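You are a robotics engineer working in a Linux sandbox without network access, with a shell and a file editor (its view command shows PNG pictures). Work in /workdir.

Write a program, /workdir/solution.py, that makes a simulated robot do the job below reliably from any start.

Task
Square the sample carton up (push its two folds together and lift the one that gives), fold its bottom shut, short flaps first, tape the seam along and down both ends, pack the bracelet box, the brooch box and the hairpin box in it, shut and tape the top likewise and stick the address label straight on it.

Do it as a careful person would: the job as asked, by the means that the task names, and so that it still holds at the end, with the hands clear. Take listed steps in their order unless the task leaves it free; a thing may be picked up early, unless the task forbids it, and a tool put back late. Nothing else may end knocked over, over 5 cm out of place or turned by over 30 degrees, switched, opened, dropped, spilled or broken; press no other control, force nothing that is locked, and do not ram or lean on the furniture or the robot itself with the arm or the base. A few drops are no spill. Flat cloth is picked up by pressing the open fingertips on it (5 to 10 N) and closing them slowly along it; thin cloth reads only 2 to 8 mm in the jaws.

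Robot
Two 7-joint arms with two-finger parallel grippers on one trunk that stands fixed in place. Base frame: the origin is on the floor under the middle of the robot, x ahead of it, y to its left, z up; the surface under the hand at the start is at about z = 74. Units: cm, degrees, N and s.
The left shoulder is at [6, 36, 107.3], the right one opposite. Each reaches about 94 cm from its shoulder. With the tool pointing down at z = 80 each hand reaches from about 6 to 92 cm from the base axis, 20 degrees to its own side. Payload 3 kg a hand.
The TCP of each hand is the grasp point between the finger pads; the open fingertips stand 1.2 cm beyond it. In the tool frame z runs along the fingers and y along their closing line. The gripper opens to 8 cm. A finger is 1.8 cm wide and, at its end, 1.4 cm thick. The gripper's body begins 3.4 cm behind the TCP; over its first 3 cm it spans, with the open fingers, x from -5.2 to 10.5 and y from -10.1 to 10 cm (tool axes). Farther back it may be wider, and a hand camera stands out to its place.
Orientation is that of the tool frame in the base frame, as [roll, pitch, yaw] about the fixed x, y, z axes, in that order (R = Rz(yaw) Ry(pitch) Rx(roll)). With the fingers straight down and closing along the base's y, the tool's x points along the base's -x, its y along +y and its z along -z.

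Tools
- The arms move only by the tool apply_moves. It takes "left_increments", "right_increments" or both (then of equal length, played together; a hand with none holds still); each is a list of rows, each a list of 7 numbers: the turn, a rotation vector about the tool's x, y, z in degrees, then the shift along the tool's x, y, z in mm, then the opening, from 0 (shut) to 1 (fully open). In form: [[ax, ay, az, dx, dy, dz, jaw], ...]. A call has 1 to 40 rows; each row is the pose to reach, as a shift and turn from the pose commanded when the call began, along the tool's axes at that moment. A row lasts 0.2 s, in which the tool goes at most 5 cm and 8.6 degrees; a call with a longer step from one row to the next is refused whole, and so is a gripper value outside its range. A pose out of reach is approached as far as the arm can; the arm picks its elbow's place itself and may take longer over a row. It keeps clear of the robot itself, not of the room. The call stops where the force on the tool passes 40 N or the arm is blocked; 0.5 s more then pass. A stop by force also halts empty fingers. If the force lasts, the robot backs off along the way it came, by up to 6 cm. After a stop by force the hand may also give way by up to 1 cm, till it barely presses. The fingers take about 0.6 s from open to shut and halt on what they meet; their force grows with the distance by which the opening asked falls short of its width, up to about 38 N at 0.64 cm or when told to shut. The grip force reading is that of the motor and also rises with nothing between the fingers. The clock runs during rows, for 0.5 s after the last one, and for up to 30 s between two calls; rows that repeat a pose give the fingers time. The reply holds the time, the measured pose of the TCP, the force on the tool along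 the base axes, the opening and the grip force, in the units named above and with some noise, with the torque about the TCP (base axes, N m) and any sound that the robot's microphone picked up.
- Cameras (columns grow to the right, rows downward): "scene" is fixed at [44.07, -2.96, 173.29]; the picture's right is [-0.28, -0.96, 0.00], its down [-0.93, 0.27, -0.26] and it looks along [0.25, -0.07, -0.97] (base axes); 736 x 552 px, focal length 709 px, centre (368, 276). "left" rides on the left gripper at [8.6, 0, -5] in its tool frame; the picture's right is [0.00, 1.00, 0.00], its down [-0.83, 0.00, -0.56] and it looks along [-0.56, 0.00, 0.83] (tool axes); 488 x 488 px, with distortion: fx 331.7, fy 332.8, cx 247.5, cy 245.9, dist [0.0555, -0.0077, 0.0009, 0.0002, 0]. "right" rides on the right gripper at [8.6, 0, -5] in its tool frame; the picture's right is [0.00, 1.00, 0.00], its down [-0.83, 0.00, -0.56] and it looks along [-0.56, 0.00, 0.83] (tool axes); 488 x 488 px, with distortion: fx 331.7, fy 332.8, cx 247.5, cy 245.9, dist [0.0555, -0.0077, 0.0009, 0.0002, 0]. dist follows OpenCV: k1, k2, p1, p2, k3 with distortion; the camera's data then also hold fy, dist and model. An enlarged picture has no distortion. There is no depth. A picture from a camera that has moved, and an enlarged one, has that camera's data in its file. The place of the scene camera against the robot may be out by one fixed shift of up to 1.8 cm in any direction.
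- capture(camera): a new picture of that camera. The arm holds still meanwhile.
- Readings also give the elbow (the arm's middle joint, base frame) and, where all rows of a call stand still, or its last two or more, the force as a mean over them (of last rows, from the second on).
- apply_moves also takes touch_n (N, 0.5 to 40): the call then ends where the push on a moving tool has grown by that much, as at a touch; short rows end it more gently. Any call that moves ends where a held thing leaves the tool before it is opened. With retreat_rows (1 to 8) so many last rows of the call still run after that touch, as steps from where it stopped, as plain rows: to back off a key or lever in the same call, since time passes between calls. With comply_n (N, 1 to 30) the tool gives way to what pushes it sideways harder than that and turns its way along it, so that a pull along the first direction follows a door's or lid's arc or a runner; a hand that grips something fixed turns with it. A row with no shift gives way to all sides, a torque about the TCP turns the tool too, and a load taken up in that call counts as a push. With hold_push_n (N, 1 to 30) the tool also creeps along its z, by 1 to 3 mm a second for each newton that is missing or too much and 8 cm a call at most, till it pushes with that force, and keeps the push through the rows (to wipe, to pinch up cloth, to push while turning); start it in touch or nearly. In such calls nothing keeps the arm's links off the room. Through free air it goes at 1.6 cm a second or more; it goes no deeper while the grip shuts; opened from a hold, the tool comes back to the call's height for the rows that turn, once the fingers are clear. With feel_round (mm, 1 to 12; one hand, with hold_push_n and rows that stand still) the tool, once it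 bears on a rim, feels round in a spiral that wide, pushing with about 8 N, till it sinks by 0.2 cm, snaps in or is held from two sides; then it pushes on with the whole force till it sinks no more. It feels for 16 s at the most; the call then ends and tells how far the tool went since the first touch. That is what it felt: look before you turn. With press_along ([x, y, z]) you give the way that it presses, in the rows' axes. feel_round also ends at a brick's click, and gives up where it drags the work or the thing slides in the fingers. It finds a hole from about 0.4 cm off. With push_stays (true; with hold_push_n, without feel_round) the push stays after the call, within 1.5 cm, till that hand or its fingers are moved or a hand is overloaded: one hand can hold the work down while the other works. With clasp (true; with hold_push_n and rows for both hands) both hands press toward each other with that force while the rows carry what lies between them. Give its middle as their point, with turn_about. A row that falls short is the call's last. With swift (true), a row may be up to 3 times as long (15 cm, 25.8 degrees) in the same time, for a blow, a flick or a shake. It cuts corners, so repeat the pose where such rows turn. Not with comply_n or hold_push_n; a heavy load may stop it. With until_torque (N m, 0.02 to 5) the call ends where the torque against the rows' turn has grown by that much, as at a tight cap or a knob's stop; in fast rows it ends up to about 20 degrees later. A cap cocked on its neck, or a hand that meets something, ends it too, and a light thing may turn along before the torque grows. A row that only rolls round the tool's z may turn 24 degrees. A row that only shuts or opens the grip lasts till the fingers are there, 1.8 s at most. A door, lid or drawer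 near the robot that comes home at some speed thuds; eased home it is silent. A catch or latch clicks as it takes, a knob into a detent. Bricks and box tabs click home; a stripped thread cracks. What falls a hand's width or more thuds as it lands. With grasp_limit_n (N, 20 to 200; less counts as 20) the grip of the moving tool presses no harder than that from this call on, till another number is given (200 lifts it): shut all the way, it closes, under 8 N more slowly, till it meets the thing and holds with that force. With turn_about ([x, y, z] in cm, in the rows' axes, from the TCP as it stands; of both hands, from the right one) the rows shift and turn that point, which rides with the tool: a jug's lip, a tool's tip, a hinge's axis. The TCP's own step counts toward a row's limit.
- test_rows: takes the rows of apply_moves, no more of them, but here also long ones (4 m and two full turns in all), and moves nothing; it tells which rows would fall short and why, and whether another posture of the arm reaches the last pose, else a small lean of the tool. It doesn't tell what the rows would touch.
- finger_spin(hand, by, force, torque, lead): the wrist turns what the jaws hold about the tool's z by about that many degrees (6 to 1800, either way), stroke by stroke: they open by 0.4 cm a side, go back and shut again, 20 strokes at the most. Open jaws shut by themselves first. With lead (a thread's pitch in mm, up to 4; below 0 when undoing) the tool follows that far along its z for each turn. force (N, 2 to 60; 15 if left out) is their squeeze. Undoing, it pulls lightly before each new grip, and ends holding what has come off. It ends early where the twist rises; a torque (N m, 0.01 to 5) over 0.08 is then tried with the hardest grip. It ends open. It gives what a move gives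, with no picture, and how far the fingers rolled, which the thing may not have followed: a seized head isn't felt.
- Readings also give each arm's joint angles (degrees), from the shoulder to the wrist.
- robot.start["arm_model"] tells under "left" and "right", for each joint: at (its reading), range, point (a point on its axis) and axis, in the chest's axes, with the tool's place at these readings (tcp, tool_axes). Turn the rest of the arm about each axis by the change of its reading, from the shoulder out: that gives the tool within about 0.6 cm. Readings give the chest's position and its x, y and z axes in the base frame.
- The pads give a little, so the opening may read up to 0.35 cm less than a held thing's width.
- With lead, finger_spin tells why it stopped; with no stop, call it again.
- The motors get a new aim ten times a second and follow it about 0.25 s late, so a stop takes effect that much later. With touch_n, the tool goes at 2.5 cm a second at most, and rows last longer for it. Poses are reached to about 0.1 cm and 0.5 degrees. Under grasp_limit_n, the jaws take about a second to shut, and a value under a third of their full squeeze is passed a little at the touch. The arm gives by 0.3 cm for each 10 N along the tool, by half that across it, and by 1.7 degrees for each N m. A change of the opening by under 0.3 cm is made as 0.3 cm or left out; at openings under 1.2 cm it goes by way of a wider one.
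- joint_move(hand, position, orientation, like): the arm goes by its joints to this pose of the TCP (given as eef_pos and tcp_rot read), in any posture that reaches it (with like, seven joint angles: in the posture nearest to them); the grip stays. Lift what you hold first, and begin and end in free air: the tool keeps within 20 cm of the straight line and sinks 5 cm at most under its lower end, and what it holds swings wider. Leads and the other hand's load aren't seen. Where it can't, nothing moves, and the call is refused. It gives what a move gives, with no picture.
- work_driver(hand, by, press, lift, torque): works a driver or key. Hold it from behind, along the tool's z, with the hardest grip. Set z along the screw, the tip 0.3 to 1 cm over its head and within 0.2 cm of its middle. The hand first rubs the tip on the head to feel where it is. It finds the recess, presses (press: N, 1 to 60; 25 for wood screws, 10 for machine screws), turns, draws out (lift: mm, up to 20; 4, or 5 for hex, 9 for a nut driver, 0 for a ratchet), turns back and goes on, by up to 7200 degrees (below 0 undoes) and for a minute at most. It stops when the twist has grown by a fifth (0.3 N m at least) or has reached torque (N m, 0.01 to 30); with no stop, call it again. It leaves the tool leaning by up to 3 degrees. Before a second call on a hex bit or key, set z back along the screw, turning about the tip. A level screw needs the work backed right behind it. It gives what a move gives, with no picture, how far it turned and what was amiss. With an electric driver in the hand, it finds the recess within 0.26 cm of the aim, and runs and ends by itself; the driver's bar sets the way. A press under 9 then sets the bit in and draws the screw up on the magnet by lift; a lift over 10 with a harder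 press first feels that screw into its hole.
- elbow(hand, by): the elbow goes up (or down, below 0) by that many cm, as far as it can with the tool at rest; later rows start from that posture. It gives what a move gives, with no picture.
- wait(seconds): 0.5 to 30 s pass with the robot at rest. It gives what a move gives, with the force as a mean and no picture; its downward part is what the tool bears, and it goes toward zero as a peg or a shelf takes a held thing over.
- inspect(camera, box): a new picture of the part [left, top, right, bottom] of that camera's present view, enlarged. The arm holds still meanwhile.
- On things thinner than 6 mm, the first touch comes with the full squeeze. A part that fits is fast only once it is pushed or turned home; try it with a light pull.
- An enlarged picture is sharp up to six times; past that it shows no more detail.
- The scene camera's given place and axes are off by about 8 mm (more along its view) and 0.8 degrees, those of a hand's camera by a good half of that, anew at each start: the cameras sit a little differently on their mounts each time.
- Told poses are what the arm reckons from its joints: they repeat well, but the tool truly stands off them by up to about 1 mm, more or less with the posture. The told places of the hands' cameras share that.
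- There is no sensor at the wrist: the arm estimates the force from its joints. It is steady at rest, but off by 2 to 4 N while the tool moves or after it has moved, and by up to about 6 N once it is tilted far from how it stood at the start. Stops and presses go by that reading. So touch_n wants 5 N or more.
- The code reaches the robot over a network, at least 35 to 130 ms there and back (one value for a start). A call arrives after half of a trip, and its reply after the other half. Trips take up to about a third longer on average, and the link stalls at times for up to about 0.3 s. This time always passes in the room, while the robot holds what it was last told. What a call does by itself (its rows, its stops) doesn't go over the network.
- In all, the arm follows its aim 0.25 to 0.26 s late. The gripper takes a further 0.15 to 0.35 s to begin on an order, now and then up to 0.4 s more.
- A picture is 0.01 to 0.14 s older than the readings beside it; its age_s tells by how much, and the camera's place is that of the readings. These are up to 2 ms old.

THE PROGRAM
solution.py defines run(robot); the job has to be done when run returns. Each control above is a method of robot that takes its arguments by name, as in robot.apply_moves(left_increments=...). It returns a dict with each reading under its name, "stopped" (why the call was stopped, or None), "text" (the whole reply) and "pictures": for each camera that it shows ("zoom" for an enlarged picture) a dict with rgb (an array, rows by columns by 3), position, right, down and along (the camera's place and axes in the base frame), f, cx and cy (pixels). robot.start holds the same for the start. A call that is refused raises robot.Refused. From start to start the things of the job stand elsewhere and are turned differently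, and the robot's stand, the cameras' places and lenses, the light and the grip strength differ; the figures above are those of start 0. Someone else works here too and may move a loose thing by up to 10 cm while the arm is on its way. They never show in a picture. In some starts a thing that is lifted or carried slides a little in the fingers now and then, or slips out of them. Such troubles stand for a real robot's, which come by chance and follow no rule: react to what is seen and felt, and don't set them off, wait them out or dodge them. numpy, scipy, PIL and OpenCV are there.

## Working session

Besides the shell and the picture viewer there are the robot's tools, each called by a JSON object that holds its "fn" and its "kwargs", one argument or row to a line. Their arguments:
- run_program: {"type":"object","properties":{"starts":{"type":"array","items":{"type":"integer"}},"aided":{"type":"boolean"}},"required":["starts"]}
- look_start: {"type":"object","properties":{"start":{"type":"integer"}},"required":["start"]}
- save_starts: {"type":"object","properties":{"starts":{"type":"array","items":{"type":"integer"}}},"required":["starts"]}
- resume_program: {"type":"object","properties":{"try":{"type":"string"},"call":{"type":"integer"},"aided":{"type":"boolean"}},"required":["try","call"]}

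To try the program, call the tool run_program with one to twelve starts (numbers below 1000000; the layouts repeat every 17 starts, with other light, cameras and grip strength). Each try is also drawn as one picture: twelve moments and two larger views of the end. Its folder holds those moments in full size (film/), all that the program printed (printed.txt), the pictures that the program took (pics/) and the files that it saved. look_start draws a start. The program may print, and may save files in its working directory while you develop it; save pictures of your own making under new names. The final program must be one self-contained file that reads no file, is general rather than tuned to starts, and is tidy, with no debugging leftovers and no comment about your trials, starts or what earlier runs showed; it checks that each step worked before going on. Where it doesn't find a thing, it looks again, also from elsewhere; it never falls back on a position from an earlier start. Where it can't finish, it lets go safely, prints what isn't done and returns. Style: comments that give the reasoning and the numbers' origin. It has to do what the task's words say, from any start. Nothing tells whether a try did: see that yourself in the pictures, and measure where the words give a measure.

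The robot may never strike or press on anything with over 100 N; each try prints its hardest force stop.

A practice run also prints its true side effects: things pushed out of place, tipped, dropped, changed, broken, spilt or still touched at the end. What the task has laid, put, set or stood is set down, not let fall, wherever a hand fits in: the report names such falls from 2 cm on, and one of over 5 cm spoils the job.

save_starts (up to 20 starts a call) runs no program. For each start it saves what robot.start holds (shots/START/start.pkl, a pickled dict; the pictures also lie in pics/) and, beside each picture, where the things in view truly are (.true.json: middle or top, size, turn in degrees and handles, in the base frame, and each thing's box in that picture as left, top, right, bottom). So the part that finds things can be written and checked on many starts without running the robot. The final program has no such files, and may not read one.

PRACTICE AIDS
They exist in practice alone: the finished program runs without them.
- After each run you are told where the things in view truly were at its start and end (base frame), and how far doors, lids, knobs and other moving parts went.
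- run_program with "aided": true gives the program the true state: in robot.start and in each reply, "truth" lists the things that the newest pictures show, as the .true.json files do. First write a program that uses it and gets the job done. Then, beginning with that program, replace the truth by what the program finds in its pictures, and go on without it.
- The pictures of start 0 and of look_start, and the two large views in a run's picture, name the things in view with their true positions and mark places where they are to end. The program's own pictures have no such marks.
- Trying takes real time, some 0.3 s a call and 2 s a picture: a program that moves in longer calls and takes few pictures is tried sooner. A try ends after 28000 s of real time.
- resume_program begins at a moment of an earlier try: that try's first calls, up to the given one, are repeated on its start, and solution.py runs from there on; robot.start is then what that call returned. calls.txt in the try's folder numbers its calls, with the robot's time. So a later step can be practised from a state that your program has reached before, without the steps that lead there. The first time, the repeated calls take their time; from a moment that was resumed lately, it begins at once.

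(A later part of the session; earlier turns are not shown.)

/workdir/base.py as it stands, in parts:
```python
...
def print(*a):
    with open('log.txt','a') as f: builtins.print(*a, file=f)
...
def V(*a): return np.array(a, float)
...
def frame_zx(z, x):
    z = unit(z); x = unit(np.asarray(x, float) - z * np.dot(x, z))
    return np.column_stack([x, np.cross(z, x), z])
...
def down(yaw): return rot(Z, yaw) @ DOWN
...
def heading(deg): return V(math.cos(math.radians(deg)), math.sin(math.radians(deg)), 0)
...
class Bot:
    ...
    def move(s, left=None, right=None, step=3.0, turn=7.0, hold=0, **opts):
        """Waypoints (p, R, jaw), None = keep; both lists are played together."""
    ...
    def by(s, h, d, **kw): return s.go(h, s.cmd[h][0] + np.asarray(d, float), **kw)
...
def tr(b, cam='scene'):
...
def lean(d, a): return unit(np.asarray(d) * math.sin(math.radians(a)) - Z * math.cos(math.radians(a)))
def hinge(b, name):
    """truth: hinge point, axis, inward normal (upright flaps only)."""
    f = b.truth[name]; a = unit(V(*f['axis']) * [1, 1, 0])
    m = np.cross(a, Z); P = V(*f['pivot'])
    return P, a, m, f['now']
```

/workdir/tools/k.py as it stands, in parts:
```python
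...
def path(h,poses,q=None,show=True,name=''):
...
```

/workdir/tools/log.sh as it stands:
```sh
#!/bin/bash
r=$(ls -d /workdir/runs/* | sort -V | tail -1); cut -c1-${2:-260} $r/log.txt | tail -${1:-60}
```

{"fn": "resume_program", "kwargs": {
  "try": "021_start4",
  "call": 68,
  "aided": true
}}

```text
start 4: the program ran to its end; ended at 179 s after 23 calls; force stops 0; side effects: sample carton back top is still touched; picture: runs/023_start4/film.png
truly, at the start (base frame, cm): sample carton middle [66.5, -14.0, 74.2], turned -93.0 degrees; bracelet box middle [68.0, 6.8, 75.6], turned 150.0 degrees; sample carton inside top [62.3, -13.8, 81.8], turned -93.0 degrees; brooch box middle [51.8, 11.8, 75.8], turned -61.0 degrees; hairpin box middle [51.0, 26.4, 75.5], turned 151.0 degrees; address label middle [78.5, 17.6, 81.5], turned -98.0 degrees; sample carton back bottom flap middle [57.1, -28.5, 75.1], turned to 0.0 degrees (shut 90.0, open 0.0); sample carton front bottom flap middle [57.9, -13.5, 74.2], turned to 0.0 degrees (shut 90.0, open 0.0); sample carton left bottom flap middle [58.5, -10.1, 74.8], turned to 0.0 degrees (shut 90.0, open 0.0); sample carton back wall middle [65.7, -29.0, 75.1], turned to 178.0 degrees (shut 90.0, open 0.0); sample carton left wall middle [66.7, -10.5, 74.8], turned to 2.0 degrees (shut 90.0, open 0.0); sample carton back top flap middle [74.3, -29.5, 75.1], turned to 0.0 degrees (shut 90.0, open 0.0); label feeder middle [81.0, 17.2, 77.7], turned -98.0 degrees; sample carton front top flap middle [75.2, -14.5, 74.2], turned to 0.0 degrees (shut 90.0, open 0.0); sample carton left top flap middle [75.0, -11.0, 74.8], turned to 0.0 degrees (shut 90.0, open 0.0); blue tape gun middle [68.7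, -51.2, 76.9], turned 13.0 degrees
truly, at the end (base frame, cm): sample carton middle [65.4, -19.0, 86.4], turned -94.0 degrees; bracelet box middle [68.0, 6.8, 75.6], turned 150.0 degrees; sample carton inside top [57.7, -18.5, 82.2], turned -94.0 degrees; brooch box middle [51.8, 11.8, 75.8], turned -61.0 degrees; hairpin box middle [51.0, 26.4, 75.5], turned 151.0 degrees; address label middle [78.5, 17.6, 81.5], turned -98.0 degrees; sample carton left top flap middle [58.4, -11.0, 93.0], turned to 55.1 degrees (shut 90.0, open 0.0); sample carton back top flap middle [50.0, -19.0, 95.0], turned to 0.1 degrees (shut 90.0, open 0.0); sample carton left wall middle [58.4, -7.8, 86.4], turned to 86.4 degrees (shut 90.0, open 0.0); sample carton back wall middle [50.0, -19.0, 86.4], turned to 93.6 degrees (shut 90.0, open 0.0); sample carton right top flap middle [57.0, -30.1, 94.6], turned to 1.3 degrees (shut 90.0, open 0.0); sample carton front top flap middle [65.4, -19.0, 95.0], turned to -0.8 degrees (shut 90.0, open 0.0); sample carton right wall middle [57.0, -30.2, 86.4], turned to 86.4 degrees (shut 90.0, open 0.0); sample carton left bottom flap middle [58.3, -7.8, 78.2], turned to -1.3 degrees (shut 90.0, open 0.0); sample carton back bottom flap middle [50.0, -19.0, 77.8], turned to 0.2 degrees (shut 90.0, open 0.0); sample carton front bottom flap middle [65.3, -19.0, 77.8], turned to 0.4 degrees (shut 90.0, open 0.0)
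truly, parts that move: sample carton back bottom flap turns from 90 (shut) to 0 (open) degrees: 0 at the start, -0.8 to 0.2 on the way, 0.2 at the end; sample carton front bottom flap turns from 90 (shut) to 0 (open) degrees: 0 at the start, 0 to 1.3 on the way, 0.4 at the end; sample carton left bottom flap turns from 90 (shut) to 0 (open) degrees: 0 at the start, -1.3 to 0 on the way, -1.3 at the end; sample carton back wall turns from 90 (shut) to 0 (open) degrees: 178 at the start, 89.7 to 178 on the way, 93.6 at the end; sample carton left wall turns from 90 (shut) to 0 (open) degrees: 2 at the start, 2 to 90.3 on the way, 86.4 at the end; sample carton back top flap turns from 90 (shut) to 0 (open) degrees: 0 at the start, 0 to 0.3 on the way, 0.1 at the end; sample carton front top flap turns from 90 (shut) to 0 (open) degrees: 0 at the start, -0.8 to 0 on the way, -0.8 at the end; sample carton left top flap turns from 90 (shut) to 0 (open) degrees: 0 at the start, 0 to 101 on the way, 55.1 at the end
```

```bash
cd /workdir; tools/log.sh 60 180
```

```text
#1 t153.5 L [54.9 15.0 108.0] e0.1/0 F[1 -1 1] w8.0/0 
   T C[64.1, -13.0, 86.4] y-94.0 t90 in[56.4, -12.5, 82.2] -94.0 bb=-1 bt=0 bw=118 fb=1 ft=0 lb=-1 lt=1 lw=62 rb=1 rt=1 rw=62
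[ 50.  -19.   91.2] [57.75 -8.52 91.2 ]
#3 t157.5 L [58.5 1.3 95.2] e0.1/0 F[-0 1 4] w8.0/0 
   T C[63.9, -12.7, 86.4] y-94.0 t90 in[56.3, -12.2, 82.2] -94.0 bb=-1 bt=0 bw=119 fb=1 ft=0 lb=-1 lt=1 lw=61 rb=1 rt=1 rw=61
#4 t159.7 L [58.0 -4.7 95.2] e0.0/0 F[-2 3 4] w8.0/0 
   T C[65.3, -17.5, 86.4] y-94.0 t90 in[57.6, -17.0, 82.2] -94.0 bb=-1 bt=0 bw=100 fb=1 ft=0 lb=-1 lt=2 lw=80 rb=1 rt=1 rw=80
#5 t161.0 L [57.9 -6.7 95.2] e0.0/0 F[0 1 2] w8.0/0 
   T C[65.3, -19.8, 86.4] y-94.0 t90 in[57.7, -19.3, 82.2] -94.0 bb=-1 bt=0 bw=91 fb=1 ft=0 lb=-1 lt=2 lw=89 rb=1 rt=1 rw=89
#6 t162.4 L [57.8 -7.7 95.3] e0.2/0 F[-1 6 3] w8.0/0 
   T C[65.3, -20.2, 86.4] y-94.0 t90 in[57.7, -19.7, 82.2] -94.0 bb=-1 bt=0 bw=90 fb=1 ft=0 lb=-1 lt=11 lw=90 rb=1 rt=1 rw=90
#7 t163.7 L [57.8 -8.7 95.1] e0.2/0 F[-0 6 6] w8.0/0 
   T C[65.4, -20.3, 86.4] y-94.0 t90 in[57.7, -19.8, 82.2] -94.0 bb=-1 bt=0 bw=90 fb=1 ft=0 lb=-1 lt=22 lw=90 rb=1 rt=1 rw=90
#8 t164.9 L [57.8 -9.2 94.8] e0.3/0 F[-2 9 8] w8.0/0 
   T C[65.4, -20.4, 86.4] y-94.0 t90 in[57.7, -19.8, 82.2] -94.0 bb=-1 bt=0 bw=90 fb=1 ft=0 lb=-1 lt=29 lw=90 rb=1 rt=1 rw=90
#9 t166.0 L [57.8 -9.8 94.5] e0.3/0 F[-2 8 9] w8.0/0 
   T C[65.4, -20.4, 86.4] y-94.0 t90 in[57.7, -19.8, 82.2] -94.0 bb=-1 bt=0 bw=90 fb=1 ft=0 lb=-1 lt=43 lw=90 rb=1 rt=1 rw=90
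#10 t167.2 L [57.6 -10.3 93.8] e0.3/0 F[0 3 10] w8.0/0 
   T C[65.3, -20.4, 86.4] y-94.0 t90 in[57.7, -19.8, 82.2] -94.0 bb=-0 bt=0 bw=90 fb=1 ft=0 lb=-1 lt=59 lw=90 rb=1 rt=1 rw=90
#11 t168.3 L [57.6 -10.5 93.2] e0.3/0 F[-0 3 8] w8.0/0 
   T C[65.3, -20.4, 86.5] y-94.0 t90 in[57.7, -19.8, 82.2] -94.0 bb=-0 bt=0 bw=90 fb=1 ft=0 lb=-1 lt=73 lw=90 rb=1 rt=1 rw=90
   T C[65.3, -20.4, 86.5] y-94.0 t90 in[57.7, -19.8, 82.2] -94.0 bb=-0 bt=0 bw=90 fb=1 ft=0 lb=-1 lt=73 lw=90 rt=1 rw=90
#14 t170.0 L [57.7 -9.5 95.7] e0.0/0 F[-2 1 2] w8.0/0 
   T C[65.4, -19.3, 86.4] y-94.0 t90 in[57.7, -18.8, 82.2] -94.0 bb=-0 bt=0 bw=93 fb=1 ft=0 lb=-1 lt=38 lw=87 rt=1 rw=87
   T C[65.4, -19.3, 86.4] y-94.0 t90 in[57.7, -18.8, 82.2] -94.0 bb=-0 bt=0 bw=93 fb=1 ft=0 lb=-1 lt=38 lw=87 rt=1 rw=87
#16 t171.5 L [57.7 -10.0 94.3] e0.2/1 F[-1 3 9] w8.0/0 
   T C[65.4, -19.3, 86.4] y-94.0 t90 in[57.7, -18.8, 82.2] -94.0 bb=-0 bt=0 bw=93 fb=0 ft=-0 lb=-1 lt=55 lw=87 rt=1 rw=87
#17 t172.6 L [57.7 -10.3 93.8] e0.2/1 F[-1 1 10] w8.0/0 
   T C[65.4, -19.3, 86.4] y-94.0 t90 in[57.7, -18.8, 82.2] -94.0 bb=0 bt=0 bw=93 fb=0 ft=-0 lb=-1 lt=66 lw=87 rt=1 rw=87
#18 t173.8 L [57.6 -10.5 93.1] e0.2/1 F[-1 2 10] w8.0/0 
   T C[65.4, -19.3, 86.4] y-94.0 t90 in[57.7, -18.8, 82.2] -94.0 bb=0 bt=0 bw=93 fb=0 ft=-1 lb=-1 lt=76 lw=87 rt=1 rw=87
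#19 t174.9 L [57.7 -10.5 92.7] e0.2/0 F[-2 2 11] w8.0/0 
   T C[65.4, -19.4, 86.4] y-94.0 t90 in[57.7, -18.9, 82.2] -94.0 bb=0 bt=0 bw=93 fb=0 ft=-1 lb=-1 lt=84 lw=87 rt=1 rw=87
#20 t176.1 L [57.7 -10.5 92.2] e0.2/1 F[0 1 10] w8.0/0 
   T C[65.4, -19.5, 86.4] y-94.0 t90 in[57.7, -19.0, 82.2] -94.0 bb=0 bt=0 bw=92 fb=0 ft=-1 lb=-1 lt=92 lw=88 rt=1 rw=88
#21 t177.2 L [57.6 -10.5 91.8] e0.2/1 F[-1 1 10] w8.0/0 
   T C[65.3, -19.7, 86.4] y-94.0 t90 in[57.7, -19.1, 82.2] -94.0 bb=0 bt=0 bw=92 fb=0 ft=-0 lb=-1 lt=101 lw=88 rt=1 rw=88
#22 t179.2 L [57.7 -9.6 95.7] e0.0/0 F[-1 1 3] w8.0/0 
   T C[65.4, -19.0, 86.4] y-94.0 t90 in[57.7, -18.5, 82.2] -94.0 bb=0 bt=0 bw=94 fb=0 ft=-1 lb=-1 lt=55 lw=86 rt=1 rw=86
   T C[65.4, -19.0, 86.4] y-94.0 t90 in[57.7, -18.5, 82.2] -94.0 bb=0 bt=0 bw=94 fb=0 ft=-1 lb=-1 lt=55 lw=86 rt=1 rw=86
```

```bash
cd /workdir
cat > solution.py <<'EOF'
import sys; sys.path.insert(0,'/workdir')
from base import *
def run(robot):
    b = Bot(robot); b.jaw['right']=0
    b.by('left',V(0,6,10)); tr(b)
    P,a,m,now=hinge(b,'front top flap'); print(P,a,m); P=P+6*a*np.sign(a[1])
    R=frame_zx(lean(m,25),m)
    def go(phi,r,side=1,R=R,**k):
        c,s=math.cos(math.radians(phi)),math.sin(math.radians(phi))
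        rep=b.move(left=(P+r*(s*m+c*Z)+side*1.3*(-c*m+s*Z)-0.3*R[:,2],R,0),hold=2,**k); tr(b,None)
        return rep['stopped']
    go(0,12,2); go(0,6.5,2)
    for phi in (0,10,20,30,45):
        if go(phi,6.5,step=1): break
    tr(b)
    b.by('left',-3*m+6*Z); tr(b)
    R=frame_zx(-Z,m)
    go(0,12,-2,R); go(0,6.5,-2,R)
    for phi in (0,-15,-30,-45,-60,-75,-90,-105):
        if go(phi,6.5,-1,R,step=1): break
    tr(b); b.by('left',8*Z); tr(b)
EOF
```

```text
(no output)
```

{"fn": "resume_program", "kwargs": {
  "try": "023_start4",
  "call": 91,
  "aided": true
}}

```text
start 4: the program ran to its end; ended at 204 s after 25 calls; force stops 0; side effects: sample carton back top is still touched; sample carton front top is still touched; picture: runs/024_start4/film.png
truly, at the start (base frame, cm): sample carton middle [66.5, -14.0, 74.2], turned -93.0 degrees; bracelet box middle [68.0, 6.8, 75.6], turned 150.0 degrees; sample carton inside top [62.3, -13.8, 81.8], turned -93.0 degrees; brooch box middle [51.8, 11.8, 75.8], turned -61.0 degrees; hairpin box middle [51.0, 26.4, 75.5], turned 151.0 degrees; address label middle [78.5, 17.6, 81.5], turned -98.0 degrees; sample carton back bottom flap middle [57.1, -28.5, 75.1], turned to 0.0 degrees (shut 90.0, open 0.0); sample carton front bottom flap middle [57.9, -13.5, 74.2], turned to 0.0 degrees (shut 90.0, open 0.0); sample carton left bottom flap middle [58.5, -10.1, 74.8], turned to 0.0 degrees (shut 90.0, open 0.0); sample carton back wall middle [65.7, -29.0, 75.1], turned to 178.0 degrees (shut 90.0, open 0.0); sample carton left wall middle [66.7, -10.5, 74.8], turned to 2.0 degrees (shut 90.0, open 0.0); sample carton back top flap middle [74.3, -29.5, 75.1], turned to 0.0 degrees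 (shut 90.0, open 0.0); label feeder middle [81.0, 17.2, 77.7], turned -98.0 degrees; sample carton front top flap middle [75.2, -14.5, 74.2], turned to 0.0 degrees (shut 90.0, open 0.0); sample carton left top flap middle [75.0, -11.0, 74.8], turned to 0.0 degrees (shut 90.0, open 0.0); blue tape gun middle [68.7, -51.2, 76.9], turned 13.0 degrees
truly, at the end (base frame, cm): sample carton middle [65.7, -18.6, 86.4], turned -95.0 degrees; bracelet box middle [68.0, 6.8, 75.6], turned 150.0 degrees; sample carton inside top [58.0, -17.9, 82.2], turned -95.0 degrees; brooch box middle [51.8, 11.8, 75.8], turned -61.0 degrees; hairpin box middle [51.0, 26.4, 75.5], turned 151.0 degrees; address label middle [78.5, 17.6, 81.5], turned -98.0 degrees; sample carton back top flap middle [50.2, -19.0, 95.1], turned to -1.5 degrees (shut 90.0, open 0.0); sample carton front top flap middle [68.2, -18.8, 94.1], turned to -40.2 degrees (shut 90.0, open 0.0); sample carton back wall middle [50.3, -19.0, 86.5], turned to 97.3 degrees (shut 90.0, open 0.0); sample carton left top flap middle [59.1, -10.6, 93.3], turned to 51.1 degrees (shut 90.0, open 0.0); sample carton right top flap middle [57.0, -29.8, 94.7], turned to 1.3 degrees (shut 90.0, open 0.0); sample carton right wall middle [56.9, -29.9, 86.4], turned to 82.7 degrees (shut 90.0, open 0.0); sample carton left wall middle [59.0, -7.7, 86.4], turned to 82.7 degrees (shut 90.0, open 0.0); sample carton back bottom flap middle [50.3, -19.0, 77.8], turned to 0.2 degrees (shut 90.0, open 0.0); sample carton front bottom flap middle [65.7, -18.6, 77.8], turned to -0.6 degrees (shut 90.0, open 0.0); sample carton right bottom flap middle [56.9, -29.9, 78.2], turned to 1.1 degrees (shut 90.0, open 0.0)
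truly, parts that move: sample carton back bottom flap turns from 90 (shut) to 0 (open) degrees: 0 at the start, -0.8 to 0.2 on the way, 0.2 at the end; sample carton front bottom flap turns from 90 (shut) to 0 (open) degrees: 0 at the start, -1 to 1.3 on the way, -0.6 at the end; sample carton left bottom flap turns from 90 (shut) to 0 (open) degrees: 0 at the start, -1.3 to 0 on the way, -1.3 at the end; sample carton back wall turns from 90 (shut) to 0 (open) degrees: 178 at the start, 89.7 to 178 on the way, 97.3 at the end; sample carton left wall turns from 90 (shut) to 0 (open) degrees: 2 at the start, 2 to 90.3 on the way, 82.7 at the end; sample carton back top flap turns from 90 (shut) to 0 (open) degrees: 0 at the start, -3 to 0.3 on the way, -1.5 at the end; sample carton front top flap turns from 90 (shut) to 0 (open) degrees: 0 at the start, -49.9 to 0 on the way, -40.2 at the end; sample carton left top flap turns from 90 (shut) to 0 (open) degrees: 0 at the start, 0 to 101 on the way, 51.1 at the end
```

```bash
cd /workdir; tools/log.sh 60 180
```

```text
#1 t180.6 L [57.8 -3.6 105.6] e0.1/0 F[-1 1 2] w8.0/0 
   T C[65.3, -19.0, 86.4] y-94.0 t90 in[57.7, -18.5, 82.2] -94.0 bb=0 bt=0 bw=94 fb=0 ft=-1 lb=-1 lt=55 lw=86 rb=1 rt=1 rw=86
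[ 65.4 -19.   91.2] [-0.06 -1.    0.  ] [-1.    0.06  0.  ]
#3 t183.5 L [64.7 -9.8 104.1] e5.1/33 F[1 2 1] w2.3/0  left hand out of reach, approached as far as the arm can: row 10 (row 10: the arm is stretched; short by 1.0 cm and 6.0 degre
   SHORT left [ 21.9  65.8  23.8  24.9  15.3 104.3  61.7]
   T C[65.4, -18.9, 86.4] y-94.0 t90 in[57.7, -18.4, 82.2] -94.0 bb=0 bt=0 bw=94 fb=0 ft=-1 lb=-1 lt=55 lw=86 rb=1 rt=1 rw=86
#4 t184.7 L [64.7 -9.8 104.0] e7.9/33 F[0 2 0] w0.0/20  left hand out of reach, approached as far as the arm can: row 1 (row 1: the arm is stretched; short by 1.5 cm and 6.0 degree
   SHORT left [ 21.6  65.3  24.1  26.1  15.1 103.9  61.1]
   T C[65.4, -18.9, 86.4] y-94.0 t90 in[57.7, -18.4, 82.2] -94.0 bb=0 bt=0 bw=94 fb=0 ft=-1 lb=-1 lt=55 lw=86 rb=1 rt=1 rw=86
#5 t185.5 L [64.6 -9.7 103.9] e7.3/33 F[2 2 1] w0.0/21  left hand out of reach, approached as far as the arm can: row 1 (row 1: the arm is stretched; short by 0.8 cm and 4.0 degree
   SHORT left [ 21.6  65.2  23.9  26.3  14.8 104.   60.8]
   T C[65.4, -18.9, 86.4] y-94.0 t90 in[57.7, -18.4, 82.2] -94.0 bb=0 bt=0 bw=94 fb=0 ft=-1 lb=-1 lt=55 lw=86 rb=1 rt=1 rw=86
#6 t186.2 L [64.6 -9.8 103.8] e6.7/33 F[2 1 1] w0.0/20  left hand out of reach, approached as far as the arm can: row 1 (row 1: the arm is stretched; short by 0.9 cm and 4.0 degree
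   SHORT left [ 21.7  65.2  23.9  26.3  14.8 104.   60.9]
   T C[65.4, -18.9, 86.4] y-94.0 t90 in[57.7, -18.4, 82.2] -94.0 bb=0 bt=0 bw=94 fb=0 ft=-1 lb=-1 lt=55 lw=86 rb=1 rt=1 rw=86
#7 t187.0 L [64.6 -9.7 103.7] e6.5/32 F[1 0 0] w0.0/21  left hand out of reach, approached as far as the arm can: row 1 (row 1: the arm is stretched; short by 0.9 cm and 4.0 degree
   SHORT left [ 21.6  65.2  24.   26.5  14.6 104.   60.4]
   T C[65.4, -18.9, 86.4] y-94.0 t90 in[57.7, -18.4, 82.2] -94.0 bb=0 bt=0 bw=94 fb=0 ft=-1 lb=-1 lt=55 lw=86 rb=1 rt=1 rw=86
#8 t187.9 L [64.5 -9.8 103.6] e6.6/32 F[1 2 0] w0.0/21  left hand out of reach, approached as far as the arm can: row 1 (row 1: the arm is stretched; short by 0.8 cm and 4.0 degree
   SHORT left [ 22.3  66.3  24.   24.4  13.9 105.   60.4]
   T C[65.4, -18.9, 86.4] y-94.0 t90 in[57.7, -18.4, 82.2] -94.0 bb=0 bt=0 bw=94 fb=0 ft=-2 lb=-1 lt=55 lw=86 rb=1 rt=1 rw=86
#9 t188.7 L [64.3 -9.8 103.3] e7.3/30 F[1 0 1] w0.0/21  left hand out of reach, approached as far as the arm can: row 1 (row 1: the arm is stretched; short by 0.6 cm and 2.0 degree
   SHORT left [ 22.4  65.8  24.1  25.5  12.9 104.7  59.4]
   T C[65.4, -18.9, 86.4] y-94.0 t90 in[57.7, -18.4, 82.2] -94.0 bb=0 bt=0 bw=94 fb=0 ft=-2 lb=-1 lt=55 lw=86 rb=1 rt=1 rw=86
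   T C[65.4, -18.9, 86.4] y-94.0 t90 in[57.7, -18.4, 82.2] -94.0 bb=0 bt=0 bw=94 fb=0 ft=-2 lb=-1 lt=55 lw=86 rb=1 rt=1 rw=86
#11 t189.5 L [64.3 -9.8 103.3] e6.7/0 F[1 0 1] w0.0/20  left hand out of reach, approached as far as the arm can: row 1 (row 1: the arm is stretched; short by 2.2 cm and 0.0 degree
   SHORT left [ 22.2  65.5  24.2  26.   12.8 104.5  59.4]
   T C[65.4, -18.9, 86.4] y-94.0 t90 in[57.7, -18.4, 82.2] -94.0 bb=0 bt=0 bw=94 fb=0 ft=-2 lb=-1 lt=55 lw=86 rb=1 rt=1 rw=86
#13 t191.9 L [63.1 -12.9 103.5] e0.1/0 F[-1 0 2] w0.0/21 
   T C[65.4, -18.8, 86.4] y-94.0 t90 in[57.7, -18.4, 82.2] -94.0 bb=0 bt=0 bw=94 fb=0 ft=-2 lb=-1 lt=55 lw=86 rb=1 rt=1 rw=86
#14 t193.3 L [63.1 -12.9 98.0] e0.1/0 F[-0 0 1] w0.0/21 
   T C[65.4, -18.8, 86.4] y-94.0 t90 in[57.7, -18.4, 82.2] -94.0 bb=0 bt=0 bw=94 fb=0 ft=-2 lb=-1 lt=55 lw=86 rb=1 rt=1 rw=86
#15 t194.7 L [64.4 -12.9 98.0] e0.1/0 F[1 -0 1] w0.0/21 
   T C[65.4, -18.8, 86.4] y-94.0 t90 in[57.7, -18.4, 82.2] -94.0 bb=0 bt=0 bw=94 fb=0 ft=-2 lb=-1 lt=55 lw=86 rb=1 rt=1 rw=86
#16 t196.0 L [66.0 -13.2 98.2] e0.2/0 F[-4 1 -0] w0.0/21 
   T C[65.7, -18.7, 86.4] y-95.0 t90 in[58.0, -18.1, 82.2] -95.0 bb=0 bt=-2 bw=96 fb=0 ft=-8 lb=-1 lt=51 lw=84 rb=1 rt=1 rw=84
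#17 t197.4 L [67.6 -13.2 97.9] e0.3/1 F[-7 0 4] w0.0/21 
   T C[65.9, -18.8, 86.4] y-96.0 t89 in[58.2, -18.0, 82.3] -96.0 bb=0 bt=-3 bw=97 fb=0 ft=-20 lb=-1 lt=51 lw=83 rb=1 rt=1 rw=83
#18 t199.8 L [69.1 -13.3 97.3] e0.4/0 F[-5 0 4] w0.0/21 
   T C[65.9, -18.8, 86.4] y-96.0 t89 in[58.2, -17.9, 82.3] -96.0 bb=0 bt=-3 bw=97 fb=0 ft=-36 lb=-1 lt=51 lw=83 rb=1 rt=1 rw=83
#19 t200.6 L [69.1 -13.3 97.3] e2.2/0 F[-5 0 4] w0.0/21  left hand out of reach, approached as far as the arm can: row 1 (row 1: the arm is stretched; short by 1.0 cm and 0.0 degre
   SHORT left [ 44.5  68.3 -24.8  26.4  23.2  87.1  30.2]
   T C[65.9, -18.8, 86.4] y-96.0 t89 in[58.2, -17.9, 82.3] -96.0 bb=0 bt=-3 bw=97 fb=0 ft=-36 lb=-1 lt=51 lw=83 rb=1 rt=1 rw=83
#20 t201.3 L [69.2 -13.2 97.1] e3.7/1 F[-3 -0 3] w0.0/20  left hand out of reach, approached as far as the arm can: row 1 (row 1: the arm is stretched; short by 0.8 cm and 0.0 degr
   SHORT left [ 44.2  69.2 -24.9  25.1  23.4  87.5  30.2]
   T C[65.8, -18.8, 86.4] y-96.0 t89 in[58.2, -17.9, 82.3] -96.0 bb=0 bt=-3 bw=97 fb=0 ft=-38 lb=-1 lt=51 lw=83 rb=1 rt=1 rw=83
#21 t202.1 L [69.3 -13.2 96.7] e4.9/1 F[-5 -0 5] w0.0/21  left hand out of reach, approached as far as the arm can: row 1 (row 1: the arm is stretched; short by 0.5 cm and 0.0 degr
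   SHORT left [ 44.4  68.8 -25.   26.4  23.4  86.6  29.9]
   T C[65.8, -18.8, 86.4] y-96.0 t89 in[58.1, -17.9, 82.3] -96.0 bb=0 bt=-3 bw=97 fb=0 ft=-42 lb=-1 lt=51 lw=83 rb=1 rt=1 rw=83
#22 t203.0 L [69.6 -13.1 96.1] e5.8/1 F[-3 0 8] w0.0/21  left hand out of reach, approached as far as the arm can: row 2 (row 2: the arm is stretched; short by 1.0 cm and 0.0 degre
   SHORT left [ 44.1  69.3 -24.6  26.3  23.2  85.7  29.9]
   T C[65.7, -18.7, 86.4] y-96.0 t90 in[58.0, -18.0, 82.2] -96.0 bb=0 bt=-2 bw=97 fb=-1 ft=-50 lb=-1 lt=51 lw=83 rb=1 rt=1 rw=83
   T C[65.7, -18.7, 86.4] y-96.0 t90 in[58.0, -18.0, 82.2] -96.0 bb=0 bt=-2 bw=97 fb=-1 ft=-50 lb=-1 lt=51 lw=83 rt=1 rw=83
#24 t204.0 L [69.5 -12.9 97.6] e6.6/0 F[-3 2 3] w0.0/21  left hand out of reach, approached as far as the arm can: row 1 (row 1: the arm is stretched; short by 1.0 cm and 0.0 degre
   SHORT left [ 43.2  68.  -21.5  26.1  20.1  86.9  30.2]
   T C[65.7, -18.6, 86.4] y-95.0 t90 in[58.0, -17.9, 82.2] -95.0 bb=0 bt=-2 bw=97 fb=-1 ft=-40 lt=51 lw=83 rb=1 rt=1 rw=83
```

```bash
cd /workdir
cat > solution.py <<'EOF'
import sys; sys.path.insert(0,'/workdir')
from base import *
def run(robot):
    b = Bot(robot); b.jaw['right']=0
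    b.by('left',V(-3,16,10)); b.by('right',Z); b.by('right',V(-9,6,0)); b.by('right',-Z); tr(b)
    P,a,m,now=hinge(b,'front top flap'); P=P+6*a*np.sign(a[1])
    R=frame_zx(lean(m,10),m)
    def go(phi,r,side=1,R=R,**k):
        c,s=math.cos(math.radians(phi)),math.sin(math.radians(phi))
        rep=b.move(left=(P+r*(s*m+c*Z)+side*1.3*(-c*m+s*Z)-0.3*R[:,2],R,0),hold=2,**k); tr(b,None)
        return rep['stopped']
    go(0,12,2); go(0,6.5,2)
    for phi in (10,20,30,45):
        if go(phi,6.5,step=1): break
    tr(b)
EOF
```

```text
(no output)
```

{"fn": "resume_program", "kwargs": {
  "try": "023_start4",
  "call": 91,
  "aided": true
}}

```text
start 4: the program ran to its end; ended at 195 s after 12 calls; force stops 0; side effects: sample carton back top is still touched; sample carton front top is still touched; picture: runs/025_start4/film.png
truly, at the start (base frame, cm): sample carton middle [66.5, -14.0, 74.2], turned -93.0 degrees; bracelet box middle [68.0, 6.8, 75.6], turned 150.0 degrees; sample carton inside top [62.3, -13.8, 81.8], turned -93.0 degrees; brooch box middle [51.8, 11.8, 75.8], turned -61.0 degrees; hairpin box middle [51.0, 26.4, 75.5], turned 151.0 degrees; address label middle [78.5, 17.6, 81.5], turned -98.0 degrees; sample carton back bottom flap middle [57.1, -28.5, 75.1], turned to 0.0 degrees (shut 90.0, open 0.0); sample carton front bottom flap middle [57.9, -13.5, 74.2], turned to 0.0 degrees (shut 90.0, open 0.0); sample carton left bottom flap middle [58.5, -10.1, 74.8], turned to 0.0 degrees (shut 90.0, open 0.0); sample carton back wall middle [65.7, -29.0, 75.1], turned to 178.0 degrees (shut 90.0, open 0.0); sample carton left wall middle [66.7, -10.5, 74.8], turned to 2.0 degrees (shut 90.0, open 0.0); sample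 carton back top flap middle [74.3, -29.5, 75.1], turned to 0.0 degrees (shut 90.0, open 0.0); label feeder middle [81.0, 17.2, 77.7], turned -98.0 degrees; sample carton front top flap middle [75.2, -14.5, 74.2], turned to 0.0 degrees (shut 90.0, open 0.0); sample carton left top flap middle [75.0, -11.0, 74.8], turned to 0.0 degrees (shut 90.0, open 0.0); blue tape gun middle [68.7, -51.2, 76.9], turned 13.0 degrees
truly, at the end (base frame, cm): sample carton middle [55.0, -11.5, 86.4], turned -82.0 degrees; bracelet box middle [68.0, 6.8, 75.6], turned 150.0 degrees; brooch box middle [51.8, 11.8, 75.8], turned -61.0 degrees; hairpin box middle [51.0, 26.4, 75.5], turned 151.0 degrees; address label middle [78.5, 17.6, 81.5], turned -98.0 degrees; sample carton back top flap middle [39.7, -12.9, 95.0], turned to 1.1 degrees (shut 90.0, open 0.0); sample carton front top flap middle [54.4, -11.6, 95.0], turned to 8.3 degrees (shut 90.0, open 0.0); sample carton left top flap middle [46.1, -4.3, 93.0], turned to 55.2 degrees (shut 90.0, open 0.0); sample carton back wall middle [39.7, -12.9, 86.4], turned to 87.6 degrees (shut 90.0, open 0.0); sample carton right top flap middle [48.8, -23.2, 94.6], turned to 1.3 degrees (shut 90.0, open 0.0); sample carton left wall middle [45.8, -1.1, 86.4], turned to 92.4 degrees (shut 90.0, open 0.0); sample carton right wall middle [48.8, -23.3, 86.4], turned to 92.4 degrees (shut 90.0, open 0.0); sample carton back bottom flap middle [39.8, -12.9, 77.8], turned to 2.0 degrees (shut 90.0, open 0.0); sample carton front bottom flap middle [55.1, -11.5, 77.8], turned to -1.4 degrees (shut 90.0, open 0.0); sample carton left bottom flap middle [45.8, -1.1, 78.2], turned to -1.3 degrees (shut 90.0, open 0.0); sample carton right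 bottom flap middle [48.8, -23.2, 78.2], turned to 1.1 degrees (shut 90.0, open 0.0)
truly, parts that move: sample carton back bottom flap turns from 90 (shut) to 0 (open) degrees: 0 at the start, 0 to 2 on the way, 2 at the end; sample carton front bottom flap turns from 90 (shut) to 0 (open) degrees: 0 at the start, -1.4 to 0.6 on the way, -1.4 at the end; sample carton left bottom flap turns from 90 (shut) to 0 (open) degrees: 0 at the start, -1.3 to 0 on the way, -1.3 at the end; sample carton back wall turns from 90 (shut) to 0 (open) degrees: 178 at the start, 87.6 to 178 on the way, 87.6 at the end; sample carton left wall turns from 90 (shut) to 0 (open) degrees: 2 at the start, 2 to 92.4 on the way, 92.4 at the end; sample carton back top flap turns from 90 (shut) to 0 (open) degrees: 0 at the start, -2 to 3.6 on the way, 1.1 at the end; sample carton front top flap turns from 90 (shut) to 0 (open) degrees: 0 at the start, -1.4 to 8.3 on the way, 8.3 at the end; sample carton left top flap turns from 90 (shut) to 0 (open) degrees: 0 at the start, 0 to 55.2 on the way, 55.2 at the end
```

```bash
cd /workdir; tools/log.sh 60 180
```

```text
#1 t181.2 L [54.8 6.4 105.7] e0.1/0 F[-1 0 3] w8.0/0 
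#2 t182.0 R [49.8 -20.7 98.6] e0.1/0 F[0 -1 -3] w0.3/28 
#3 t183.3 R [40.9 -14.7 98.5] e0.1/0 F[2 -0 -3] w0.3/28 
#4 t184.1 R [40.9 -14.7 97.6] e0.1/0 F[0 1 0] w0.3/28 
   T C[56.3, -12.9, 86.4] y-94.0 t90 in[48.7, -12.4, 82.2] -94.0 bb=0 bt=0 bw=94 ft=-1 lb=-1 lt=55 lw=86 rb=1 rt=1 rw=86
#6 t188.1 L [59.5 -7.2 103.5] e0.1/0 F[1 2 -0] w0.0/21 
   T C[56.4, -12.9, 86.4] y-94.0 t90 in[48.7, -12.4, 82.2] -94.0 bb=0 bt=0 bw=94 ft=-1 lb=-1 lt=55 lw=86 rb=1 rt=1 rw=86
#7 t189.5 L [59.4 -7.1 98.0] e0.1/0 F[1 1 -1] w0.0/21 
   T C[56.4, -12.8, 86.4] y-94.0 t90 in[48.7, -12.4, 82.2] -94.0 bb=0 bt=0 bw=94 fb=1 ft=-1 lt=55 lw=86 rb=1 rt=1 rw=86
#8 t191.0 L [57.1 -6.9 98.2] e0.2/0 F[5 -0 0] w0.0/21 
   T C[56.2, -13.2, 86.8] y-92.0 t91 in[48.6, -12.9, 82.4] -92.0 bb=0 bt=3 bw=91 fb=1 ft=3 lb=-1 lt=55 lw=89 rt=1 rw=89
#9 t192.4 L [56.2 -6.7 98.3] e0.5/0 F[11 -1 2] w0.0/21 
   T C[55.9, -12.9, 86.9] y-90.0 t92 in[48.3, -13.0, 82.4] -90.0 bb=1 bt=4 bw=89 fb=1 ft=6 lb=-1 lt=55 lw=91 rt=1 rw=91
#10 t193.8 L [55.4 -6.4 98.0] e0.8/1 F[17 3 1] w0.0/21 
   T C[55.3, -11.9, 86.4] y-85.0 t90 in[47.6, -12.5, 82.2] -85.0 bb=2 bt=3 bw=89 fb=1 ft=6 lb=-1 lt=55 lw=91 rt=1 rw=91
#11 t195.1 L [54.6 -6.1 97.9] e1.8/1 F[32 6 10] w0.0/21 
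   SHORT left [15.  28.2 28.9 95.9 -8.4 65.9 42.9]
   T C[55.0, -11.5, 86.4] y-82.0 t90 in[47.4, -12.5, 82.2] -82.0 bb=2 bt=1 bw=88 fb=-1 ft=8 lb=-1 lt=55 lw=92 rt=1 rw=92
   T C[55.0, -11.5, 86.4] y-82.0 t90 bb=2 bt=1 bw=88 fb=-1 ft=8 lb=-1 lt=55 lw=92 rb=1 rt=1 rw=92
```

```bash
cd /workdir
sed -n 86,91p runs/023_start4/calls.txt | tr '\n' ';'; cat > solution.py <<'EOF'
import sys; sys.path.insert(0,'/workdir')
from base import *
def run(robot):
    b = Bot(robot); b.jaw['right']=0; tr(b)
    h=heading(-94); p=b.cmd['left'][0]
    for dz,dh,le in [(-0.5,0,52),(-1,-0.2,48),(-1.4,-0.5,45),(-1.7,-0.9,42)]:
        r=b.move(left=(p+dz*Z+dh*h,frame_zx(lean(h,le),Z),1),step=1,hold=2); tr(b,None)
        if r['stopped']: break
EOF
```

```text
86 173.8 s apply_moves;87 174.9 s apply_moves;88 176.1 s apply_moves;89 177.2 s apply_moves;90 179.2 s apply_moves;91 179.2 s capture;
```

{"fn": "resume_program", "kwargs": {
  "try": "023_start4",
  "call": 89,
  "aided": true
}}

```text
start 4: the program ran to its end; ended at 182 s after 5 calls; force stops 0; side effects: sample carton left top is still touched; sample carton back top is still touched; sample carton front top is still touched; picture: runs/026_start4/film.png
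truly, at the start (base frame, cm): sample carton middle [66.5, -14.0, 74.2], turned -93.0 degrees; bracelet box middle [68.0, 6.8, 75.6], turned 150.0 degrees; sample carton inside top [62.3, -13.8, 81.8], turned -93.0 degrees; brooch box middle [51.8, 11.8, 75.8], turned -61.0 degrees; hairpin box middle [51.0, 26.4, 75.5], turned 151.0 degrees; address label middle [78.5, 17.6, 81.5], turned -98.0 degrees; sample carton back bottom flap middle [57.1, -28.5, 75.1], turned to 0.0 degrees (shut 90.0, open 0.0); sample carton front bottom flap middle [57.9, -13.5, 74.2], turned to 0.0 degrees (shut 90.0, open 0.0); sample carton left bottom flap middle [58.5, -10.1, 74.8], turned to 0.0 degrees (shut 90.0, open 0.0); sample carton back wall middle [65.7, -29.0, 75.1], turned to 178.0 degrees (shut 90.0, open 0.0); sample carton left wall middle [66.7, -10.5, 74.8], turned to 2.0 degrees (shut 90.0, open 0.0); sample carton back top flap middle [74.3, -29.5, 75.1], turned to 0.0 degrees (shut 90.0, open 0.0); label feeder middle [81.0, 17.2, 77.7], turned -98.0 degrees; sample carton front top flap middle [75.2, -14.5, 74.2], turned to 0.0 degrees (shut 90.0, open 0.0); sample carton left top flap middle [75.0, -11.0, 74.8], turned to 0.0 degrees (shut 90.0, open 0.0); blue tape gun middle [68.7, -51.2, 76.9], turned 13.0 degrees
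truly, at the end (base frame, cm): sample carton middle [65.3, -19.9, 86.4], turned -94.0 degrees; bracelet box middle [68.0, 6.8, 75.6], turned 150.0 degrees; sample carton inside top [57.6, -19.4, 82.2], turned -94.0 degrees; brooch box middle [51.8, 11.8, 75.8], turned -61.0 degrees; hairpin box middle [51.0, 26.4, 75.5], turned 151.0 degrees; address label middle [78.5, 17.6, 81.5], turned -98.0 degrees; sample carton left top flap middle [58.2, -11.0, 88.2], turned to 133.9 degrees (shut 90.0, open 0.0); sample carton back top flap middle [50.0, -18.9, 95.0], turned to 0.1 degrees (shut 90.0, open 0.0); sample carton left wall middle [58.4, -8.2, 86.4], turned to 90.0 degrees (shut 90.0, open 0.0); sample carton back wall middle [50.0, -18.9, 86.4], turned to 90.0 degrees (shut 90.0, open 0.0); sample carton right top flap middle [56.9, -30.5, 94.6], turned to 1.3 degrees (shut 90.0, open 0.0); sample carton left bottom flap middle [58.4, -8.1, 78.2], turned to -1.3 degrees (shut 90.0, open 0.0); sample carton front top flap middle [65.3, -19.9, 95.0], turned to -0.2 degrees (shut 90.0, open 0.0); sample carton right wall middle [56.9, -30.6, 86.4], turned to 90.0 degrees (shut 90.0, open 0.0); sample carton back bottom flap middle [50.0, -18.9, 77.8], turned to 0.4 degrees (shut 90.0, open 0.0); sample carton front bottom flap middle [65.3, -19.9, 77.8], turned to 0.5 degrees (shut 90.0, open 0.0)
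truly, parts that move: sample carton back bottom flap turns from 90 (shut) to 0 (open) degrees: 0 at the start, -0.8 to 0.4 on the way, 0.4 at the end; sample carton front bottom flap turns from 90 (shut) to 0 (open) degrees: 0 at the start, 0 to 1.3 on the way, 0.5 at the end; sample carton left bottom flap turns from 90 (shut) to 0 (open) degrees: 0 at the start, -1.3 to 0 on the way, -1.3 at the end; sample carton back wall turns from 90 (shut) to 0 (open) degrees: 178 at the start, 89.7 to 178 on the way, 90 at the end; sample carton left wall turns from 90 (shut) to 0 (open) degrees: 2 at the start, 2 to 90.3 on the way, 90 at the end; sample carton back top flap turns from 90 (shut) to 0 (open) degrees: 0 at the start, 0 to 0.3 on the way, 0.1 at the end; sample carton front top flap turns from 90 (shut) to 0 (open) degrees: 0 at the start, -0.7 to 0 on the way, -0.2 at the end; sample carton left top flap turns from 90 (shut) to 0 (open) degrees: 0 at the start, 0 to 133.9 on the way, 133.9 at the end
```

```bash
cd /workdir; tools/log.sh 60 180
```

```text
   T C[65.3, -19.7, 86.4] y-94.0 t90 in[57.7, -19.1, 82.2] -94.0 bb=0 bt=0 bw=92 fb=0 ft=-0 lb=-1 lt=101 lw=88 rb=1 rt=1 rw=88
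#2 t178.5 L [57.7 -10.5 91.4] e0.1/0 F[-1 1 10] w8.0/0 
   T C[65.3, -19.9, 86.4] y-94.0 t90 in[57.7, -19.4, 82.2] -94.0 bb=0 bt=0 bw=90 fb=0 ft=-0 lb=-1 lt=111 lw=90 rb=1 rt=1 rw=90
#3 t179.6 L [57.7 -10.3 90.9] e0.1/0 F[-2 1 9] w8.0/0 
   T C[65.3, -20.0, 86.4] y-94.0 t90 in[57.7, -19.4, 82.2] -94.0 bb=0 bt=0 bw=90 fb=0 ft=-0 lb=-1 lt=123 lw=90 rb=1 rt=1 rw=90
#4 t180.8 L [57.7 -10.1 90.5] e0.2/0 F[0 -2 10] w8.0/0 
   T C[65.3, -20.0, 86.4] y-94.0 t90 in[57.7, -19.4, 82.2] -94.0 bb=0 bt=0 bw=90 fb=0 ft=-0 lb=-1 lt=133 lw=90 rb=1 rt=1 rw=90
#5 t181.9 L [57.6 -10.0 90.5] e0.6/3 F[-1 -7 15] w8.0/0 
   T C[65.3, -19.9, 86.4] y-94.0 t90 in[57.6, -19.4, 82.2] -94.0 bb=0 bt=0 bw=90 fb=0 ft=-0 lb=-1 lt=134 lw=90 rb=1 rt=1 rw=90
```

```bash
cd /workdir; cat > solution.py <<'EOF'
import sys; sys.path.insert(0,'/workdir')
from base import *
def run(robot):
    b = Bot(robot); b.jaw['right']=0; tr(b)
    h=heading(-94); 
    b.by('left',6*Z-3*h); tr(b,None)
    P,a,m,now=hinge(b,'left top flap'); print(P,m)
    R=down(-4-8)
    b.go('left',P-1.8*m+8*Z,R,1); 
    for dz in (3,1,0,-1,-2):
        r=b.go('left',P-1.8*m+dz*Z,step=1,hold=2); tr(b,None)
    for j,o in ((0.7,1.0),(0.5,0.5),(0.3,0.1),(0.15,-0.1),(0.0,-0.1)):
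        r=b.go('left',P-o*m-2*Z,jaw=j,step=1,hold=4); tr(b,None)
    tr(b)
    b.go('left',P-1.8*m-2*Z,jaw=1,step=1,hold=4); b.by('left',8*Z); tr(b)
EOF
```

```text
(no output)
```

{"fn": "resume_program", "kwargs": {
  "try": "026_start4",
  "call": 93,
  "aided": true
}}

```text
start 4: the program ran to its end; ended at 204 s after 17 calls; force stops 0; side effects: sample carton back top is still touched; picture: runs/027_start4/film.png
truly, at the start (base frame, cm): sample carton middle [66.5, -14.0, 74.2], turned -93.0 degrees; bracelet box middle [68.0, 6.8, 75.6], turned 150.0 degrees; sample carton inside top [62.3, -13.8, 81.8], turned -93.0 degrees; brooch box middle [51.8, 11.8, 75.8], turned -61.0 degrees; hairpin box middle [51.0, 26.4, 75.5], turned 151.0 degrees; address label middle [78.5, 17.6, 81.5], turned -98.0 degrees; sample carton back bottom flap middle [57.1, -28.5, 75.1], turned to 0.0 degrees (shut 90.0, open 0.0); sample carton front bottom flap middle [57.9, -13.5, 74.2], turned to 0.0 degrees (shut 90.0, open 0.0); sample carton left bottom flap middle [58.5, -10.1, 74.8], turned to 0.0 degrees (shut 90.0, open 0.0); sample carton back wall middle [65.7, -29.0, 75.1], turned to 178.0 degrees (shut 90.0, open 0.0); sample carton left wall middle [66.7, -10.5, 74.8], turned to 2.0 degrees (shut 90.0, open 0.0); sample carton back top flap middle [74.3, -29.5, 75.1], turned to 0.0 degrees (shut 90.0, open 0.0); label feeder middle [81.0, 17.2, 77.7], turned -98.0 degrees; sample carton front top flap middle [75.2, -14.5, 74.2], turned to 0.0 degrees (shut 90.0, open 0.0); sample carton left top flap middle [75.0, -11.0, 74.8], turned to 0.0 degrees (shut 90.0, open 0.0); blue tape gun middle [68.7, -51.2, 76.9], turned 13.0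 degrees
truly, at the end (base frame, cm): sample carton middle [65.3, -17.9, 86.4], turned -94.0 degrees; bracelet box middle [68.0, 6.8, 75.6], turned 150.0 degrees; sample carton inside top [57.7, -17.4, 82.2], turned -94.0 degrees; brooch box middle [51.8, 11.8, 75.8], turned -61.0 degrees; hairpin box middle [51.0, 26.4, 75.5], turned 151.0 degrees; address label middle [78.5, 17.6, 81.5], turned -98.0 degrees; sample carton back top flap middle [50.0, -19.0, 95.1], turned to 0.0 degrees (shut 90.0, open 0.0); sample carton left top flap middle [58.5, -8.5, 87.2], turned to 161.3 degrees (shut 90.0, open 0.0); sample carton left wall middle [58.4, -7.3, 86.4], turned to 81.9 degrees (shut 90.0, open 0.0); sample carton back wall middle [50.0, -18.9, 86.4], turned to 98.1 degrees (shut 90.0, open 0.0); sample carton right top flap middle [57.0, -29.5, 94.7], turned to 1.3 degrees (shut 90.0, open 0.0); sample carton front top flap middle [65.4, -17.9, 95.0], turned to -0.2 degrees (shut 90.0, open 0.0); sample carton right wall middle [56.9, -29.6, 86.4], turned to 81.9 degrees (shut 90.0, open 0.0); sample carton left bottom flap middle [58.4, -7.2, 78.2], turned to -1.3 degrees (shut 90.0, open 0.0); sample carton back bottom flap middle [50.0, -18.9, 77.8], turned to -0.2 degrees (shut 90.0, open 0.0); sample carton right bottom flap middle [56.9, -29.5, 78.2], turned to 1.1 degrees (shut 90.0, open 0.0)
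truly, parts that move: sample carton back bottom flap turns from 90 (shut) to 0 (open) degrees: 0 at the start, -0.2 to 0.8 on the way, -0.2 at the end; sample carton front bottom flap turns from 90 (shut) to 0 (open) degrees: 0 at the start, 0 to 1.1 on the way, 1 at the end; sample carton left bottom flap turns from 90 (shut) to 0 (open) degrees: 0 at the start, -1.3 to 0 on the way, -1.3 at the end; sample carton back wall turns from 90 (shut) to 0 (open) degrees: 178 at the start, 90.2 to 178 on the way, 98.1 at the end; sample carton left wall turns from 90 (shut) to 0 (open) degrees: 2 at the start, 2 to 89.8 on the way, 81.9 at the end; sample carton back top flap turns from 90 (shut) to 0 (open) degrees: 0 at the start, -0.5 to 0.3 on the way, 0 at the end; sample carton front top flap turns from 90 (shut) to 0 (open) degrees: 0 at the start, -0.5 to 0 on the way, -0.2 at the end; sample carton left top flap turns from 90 (shut) to 0 (open) degrees: 0 at the start, 0 to 172 on the way, 161.3 at the end
```

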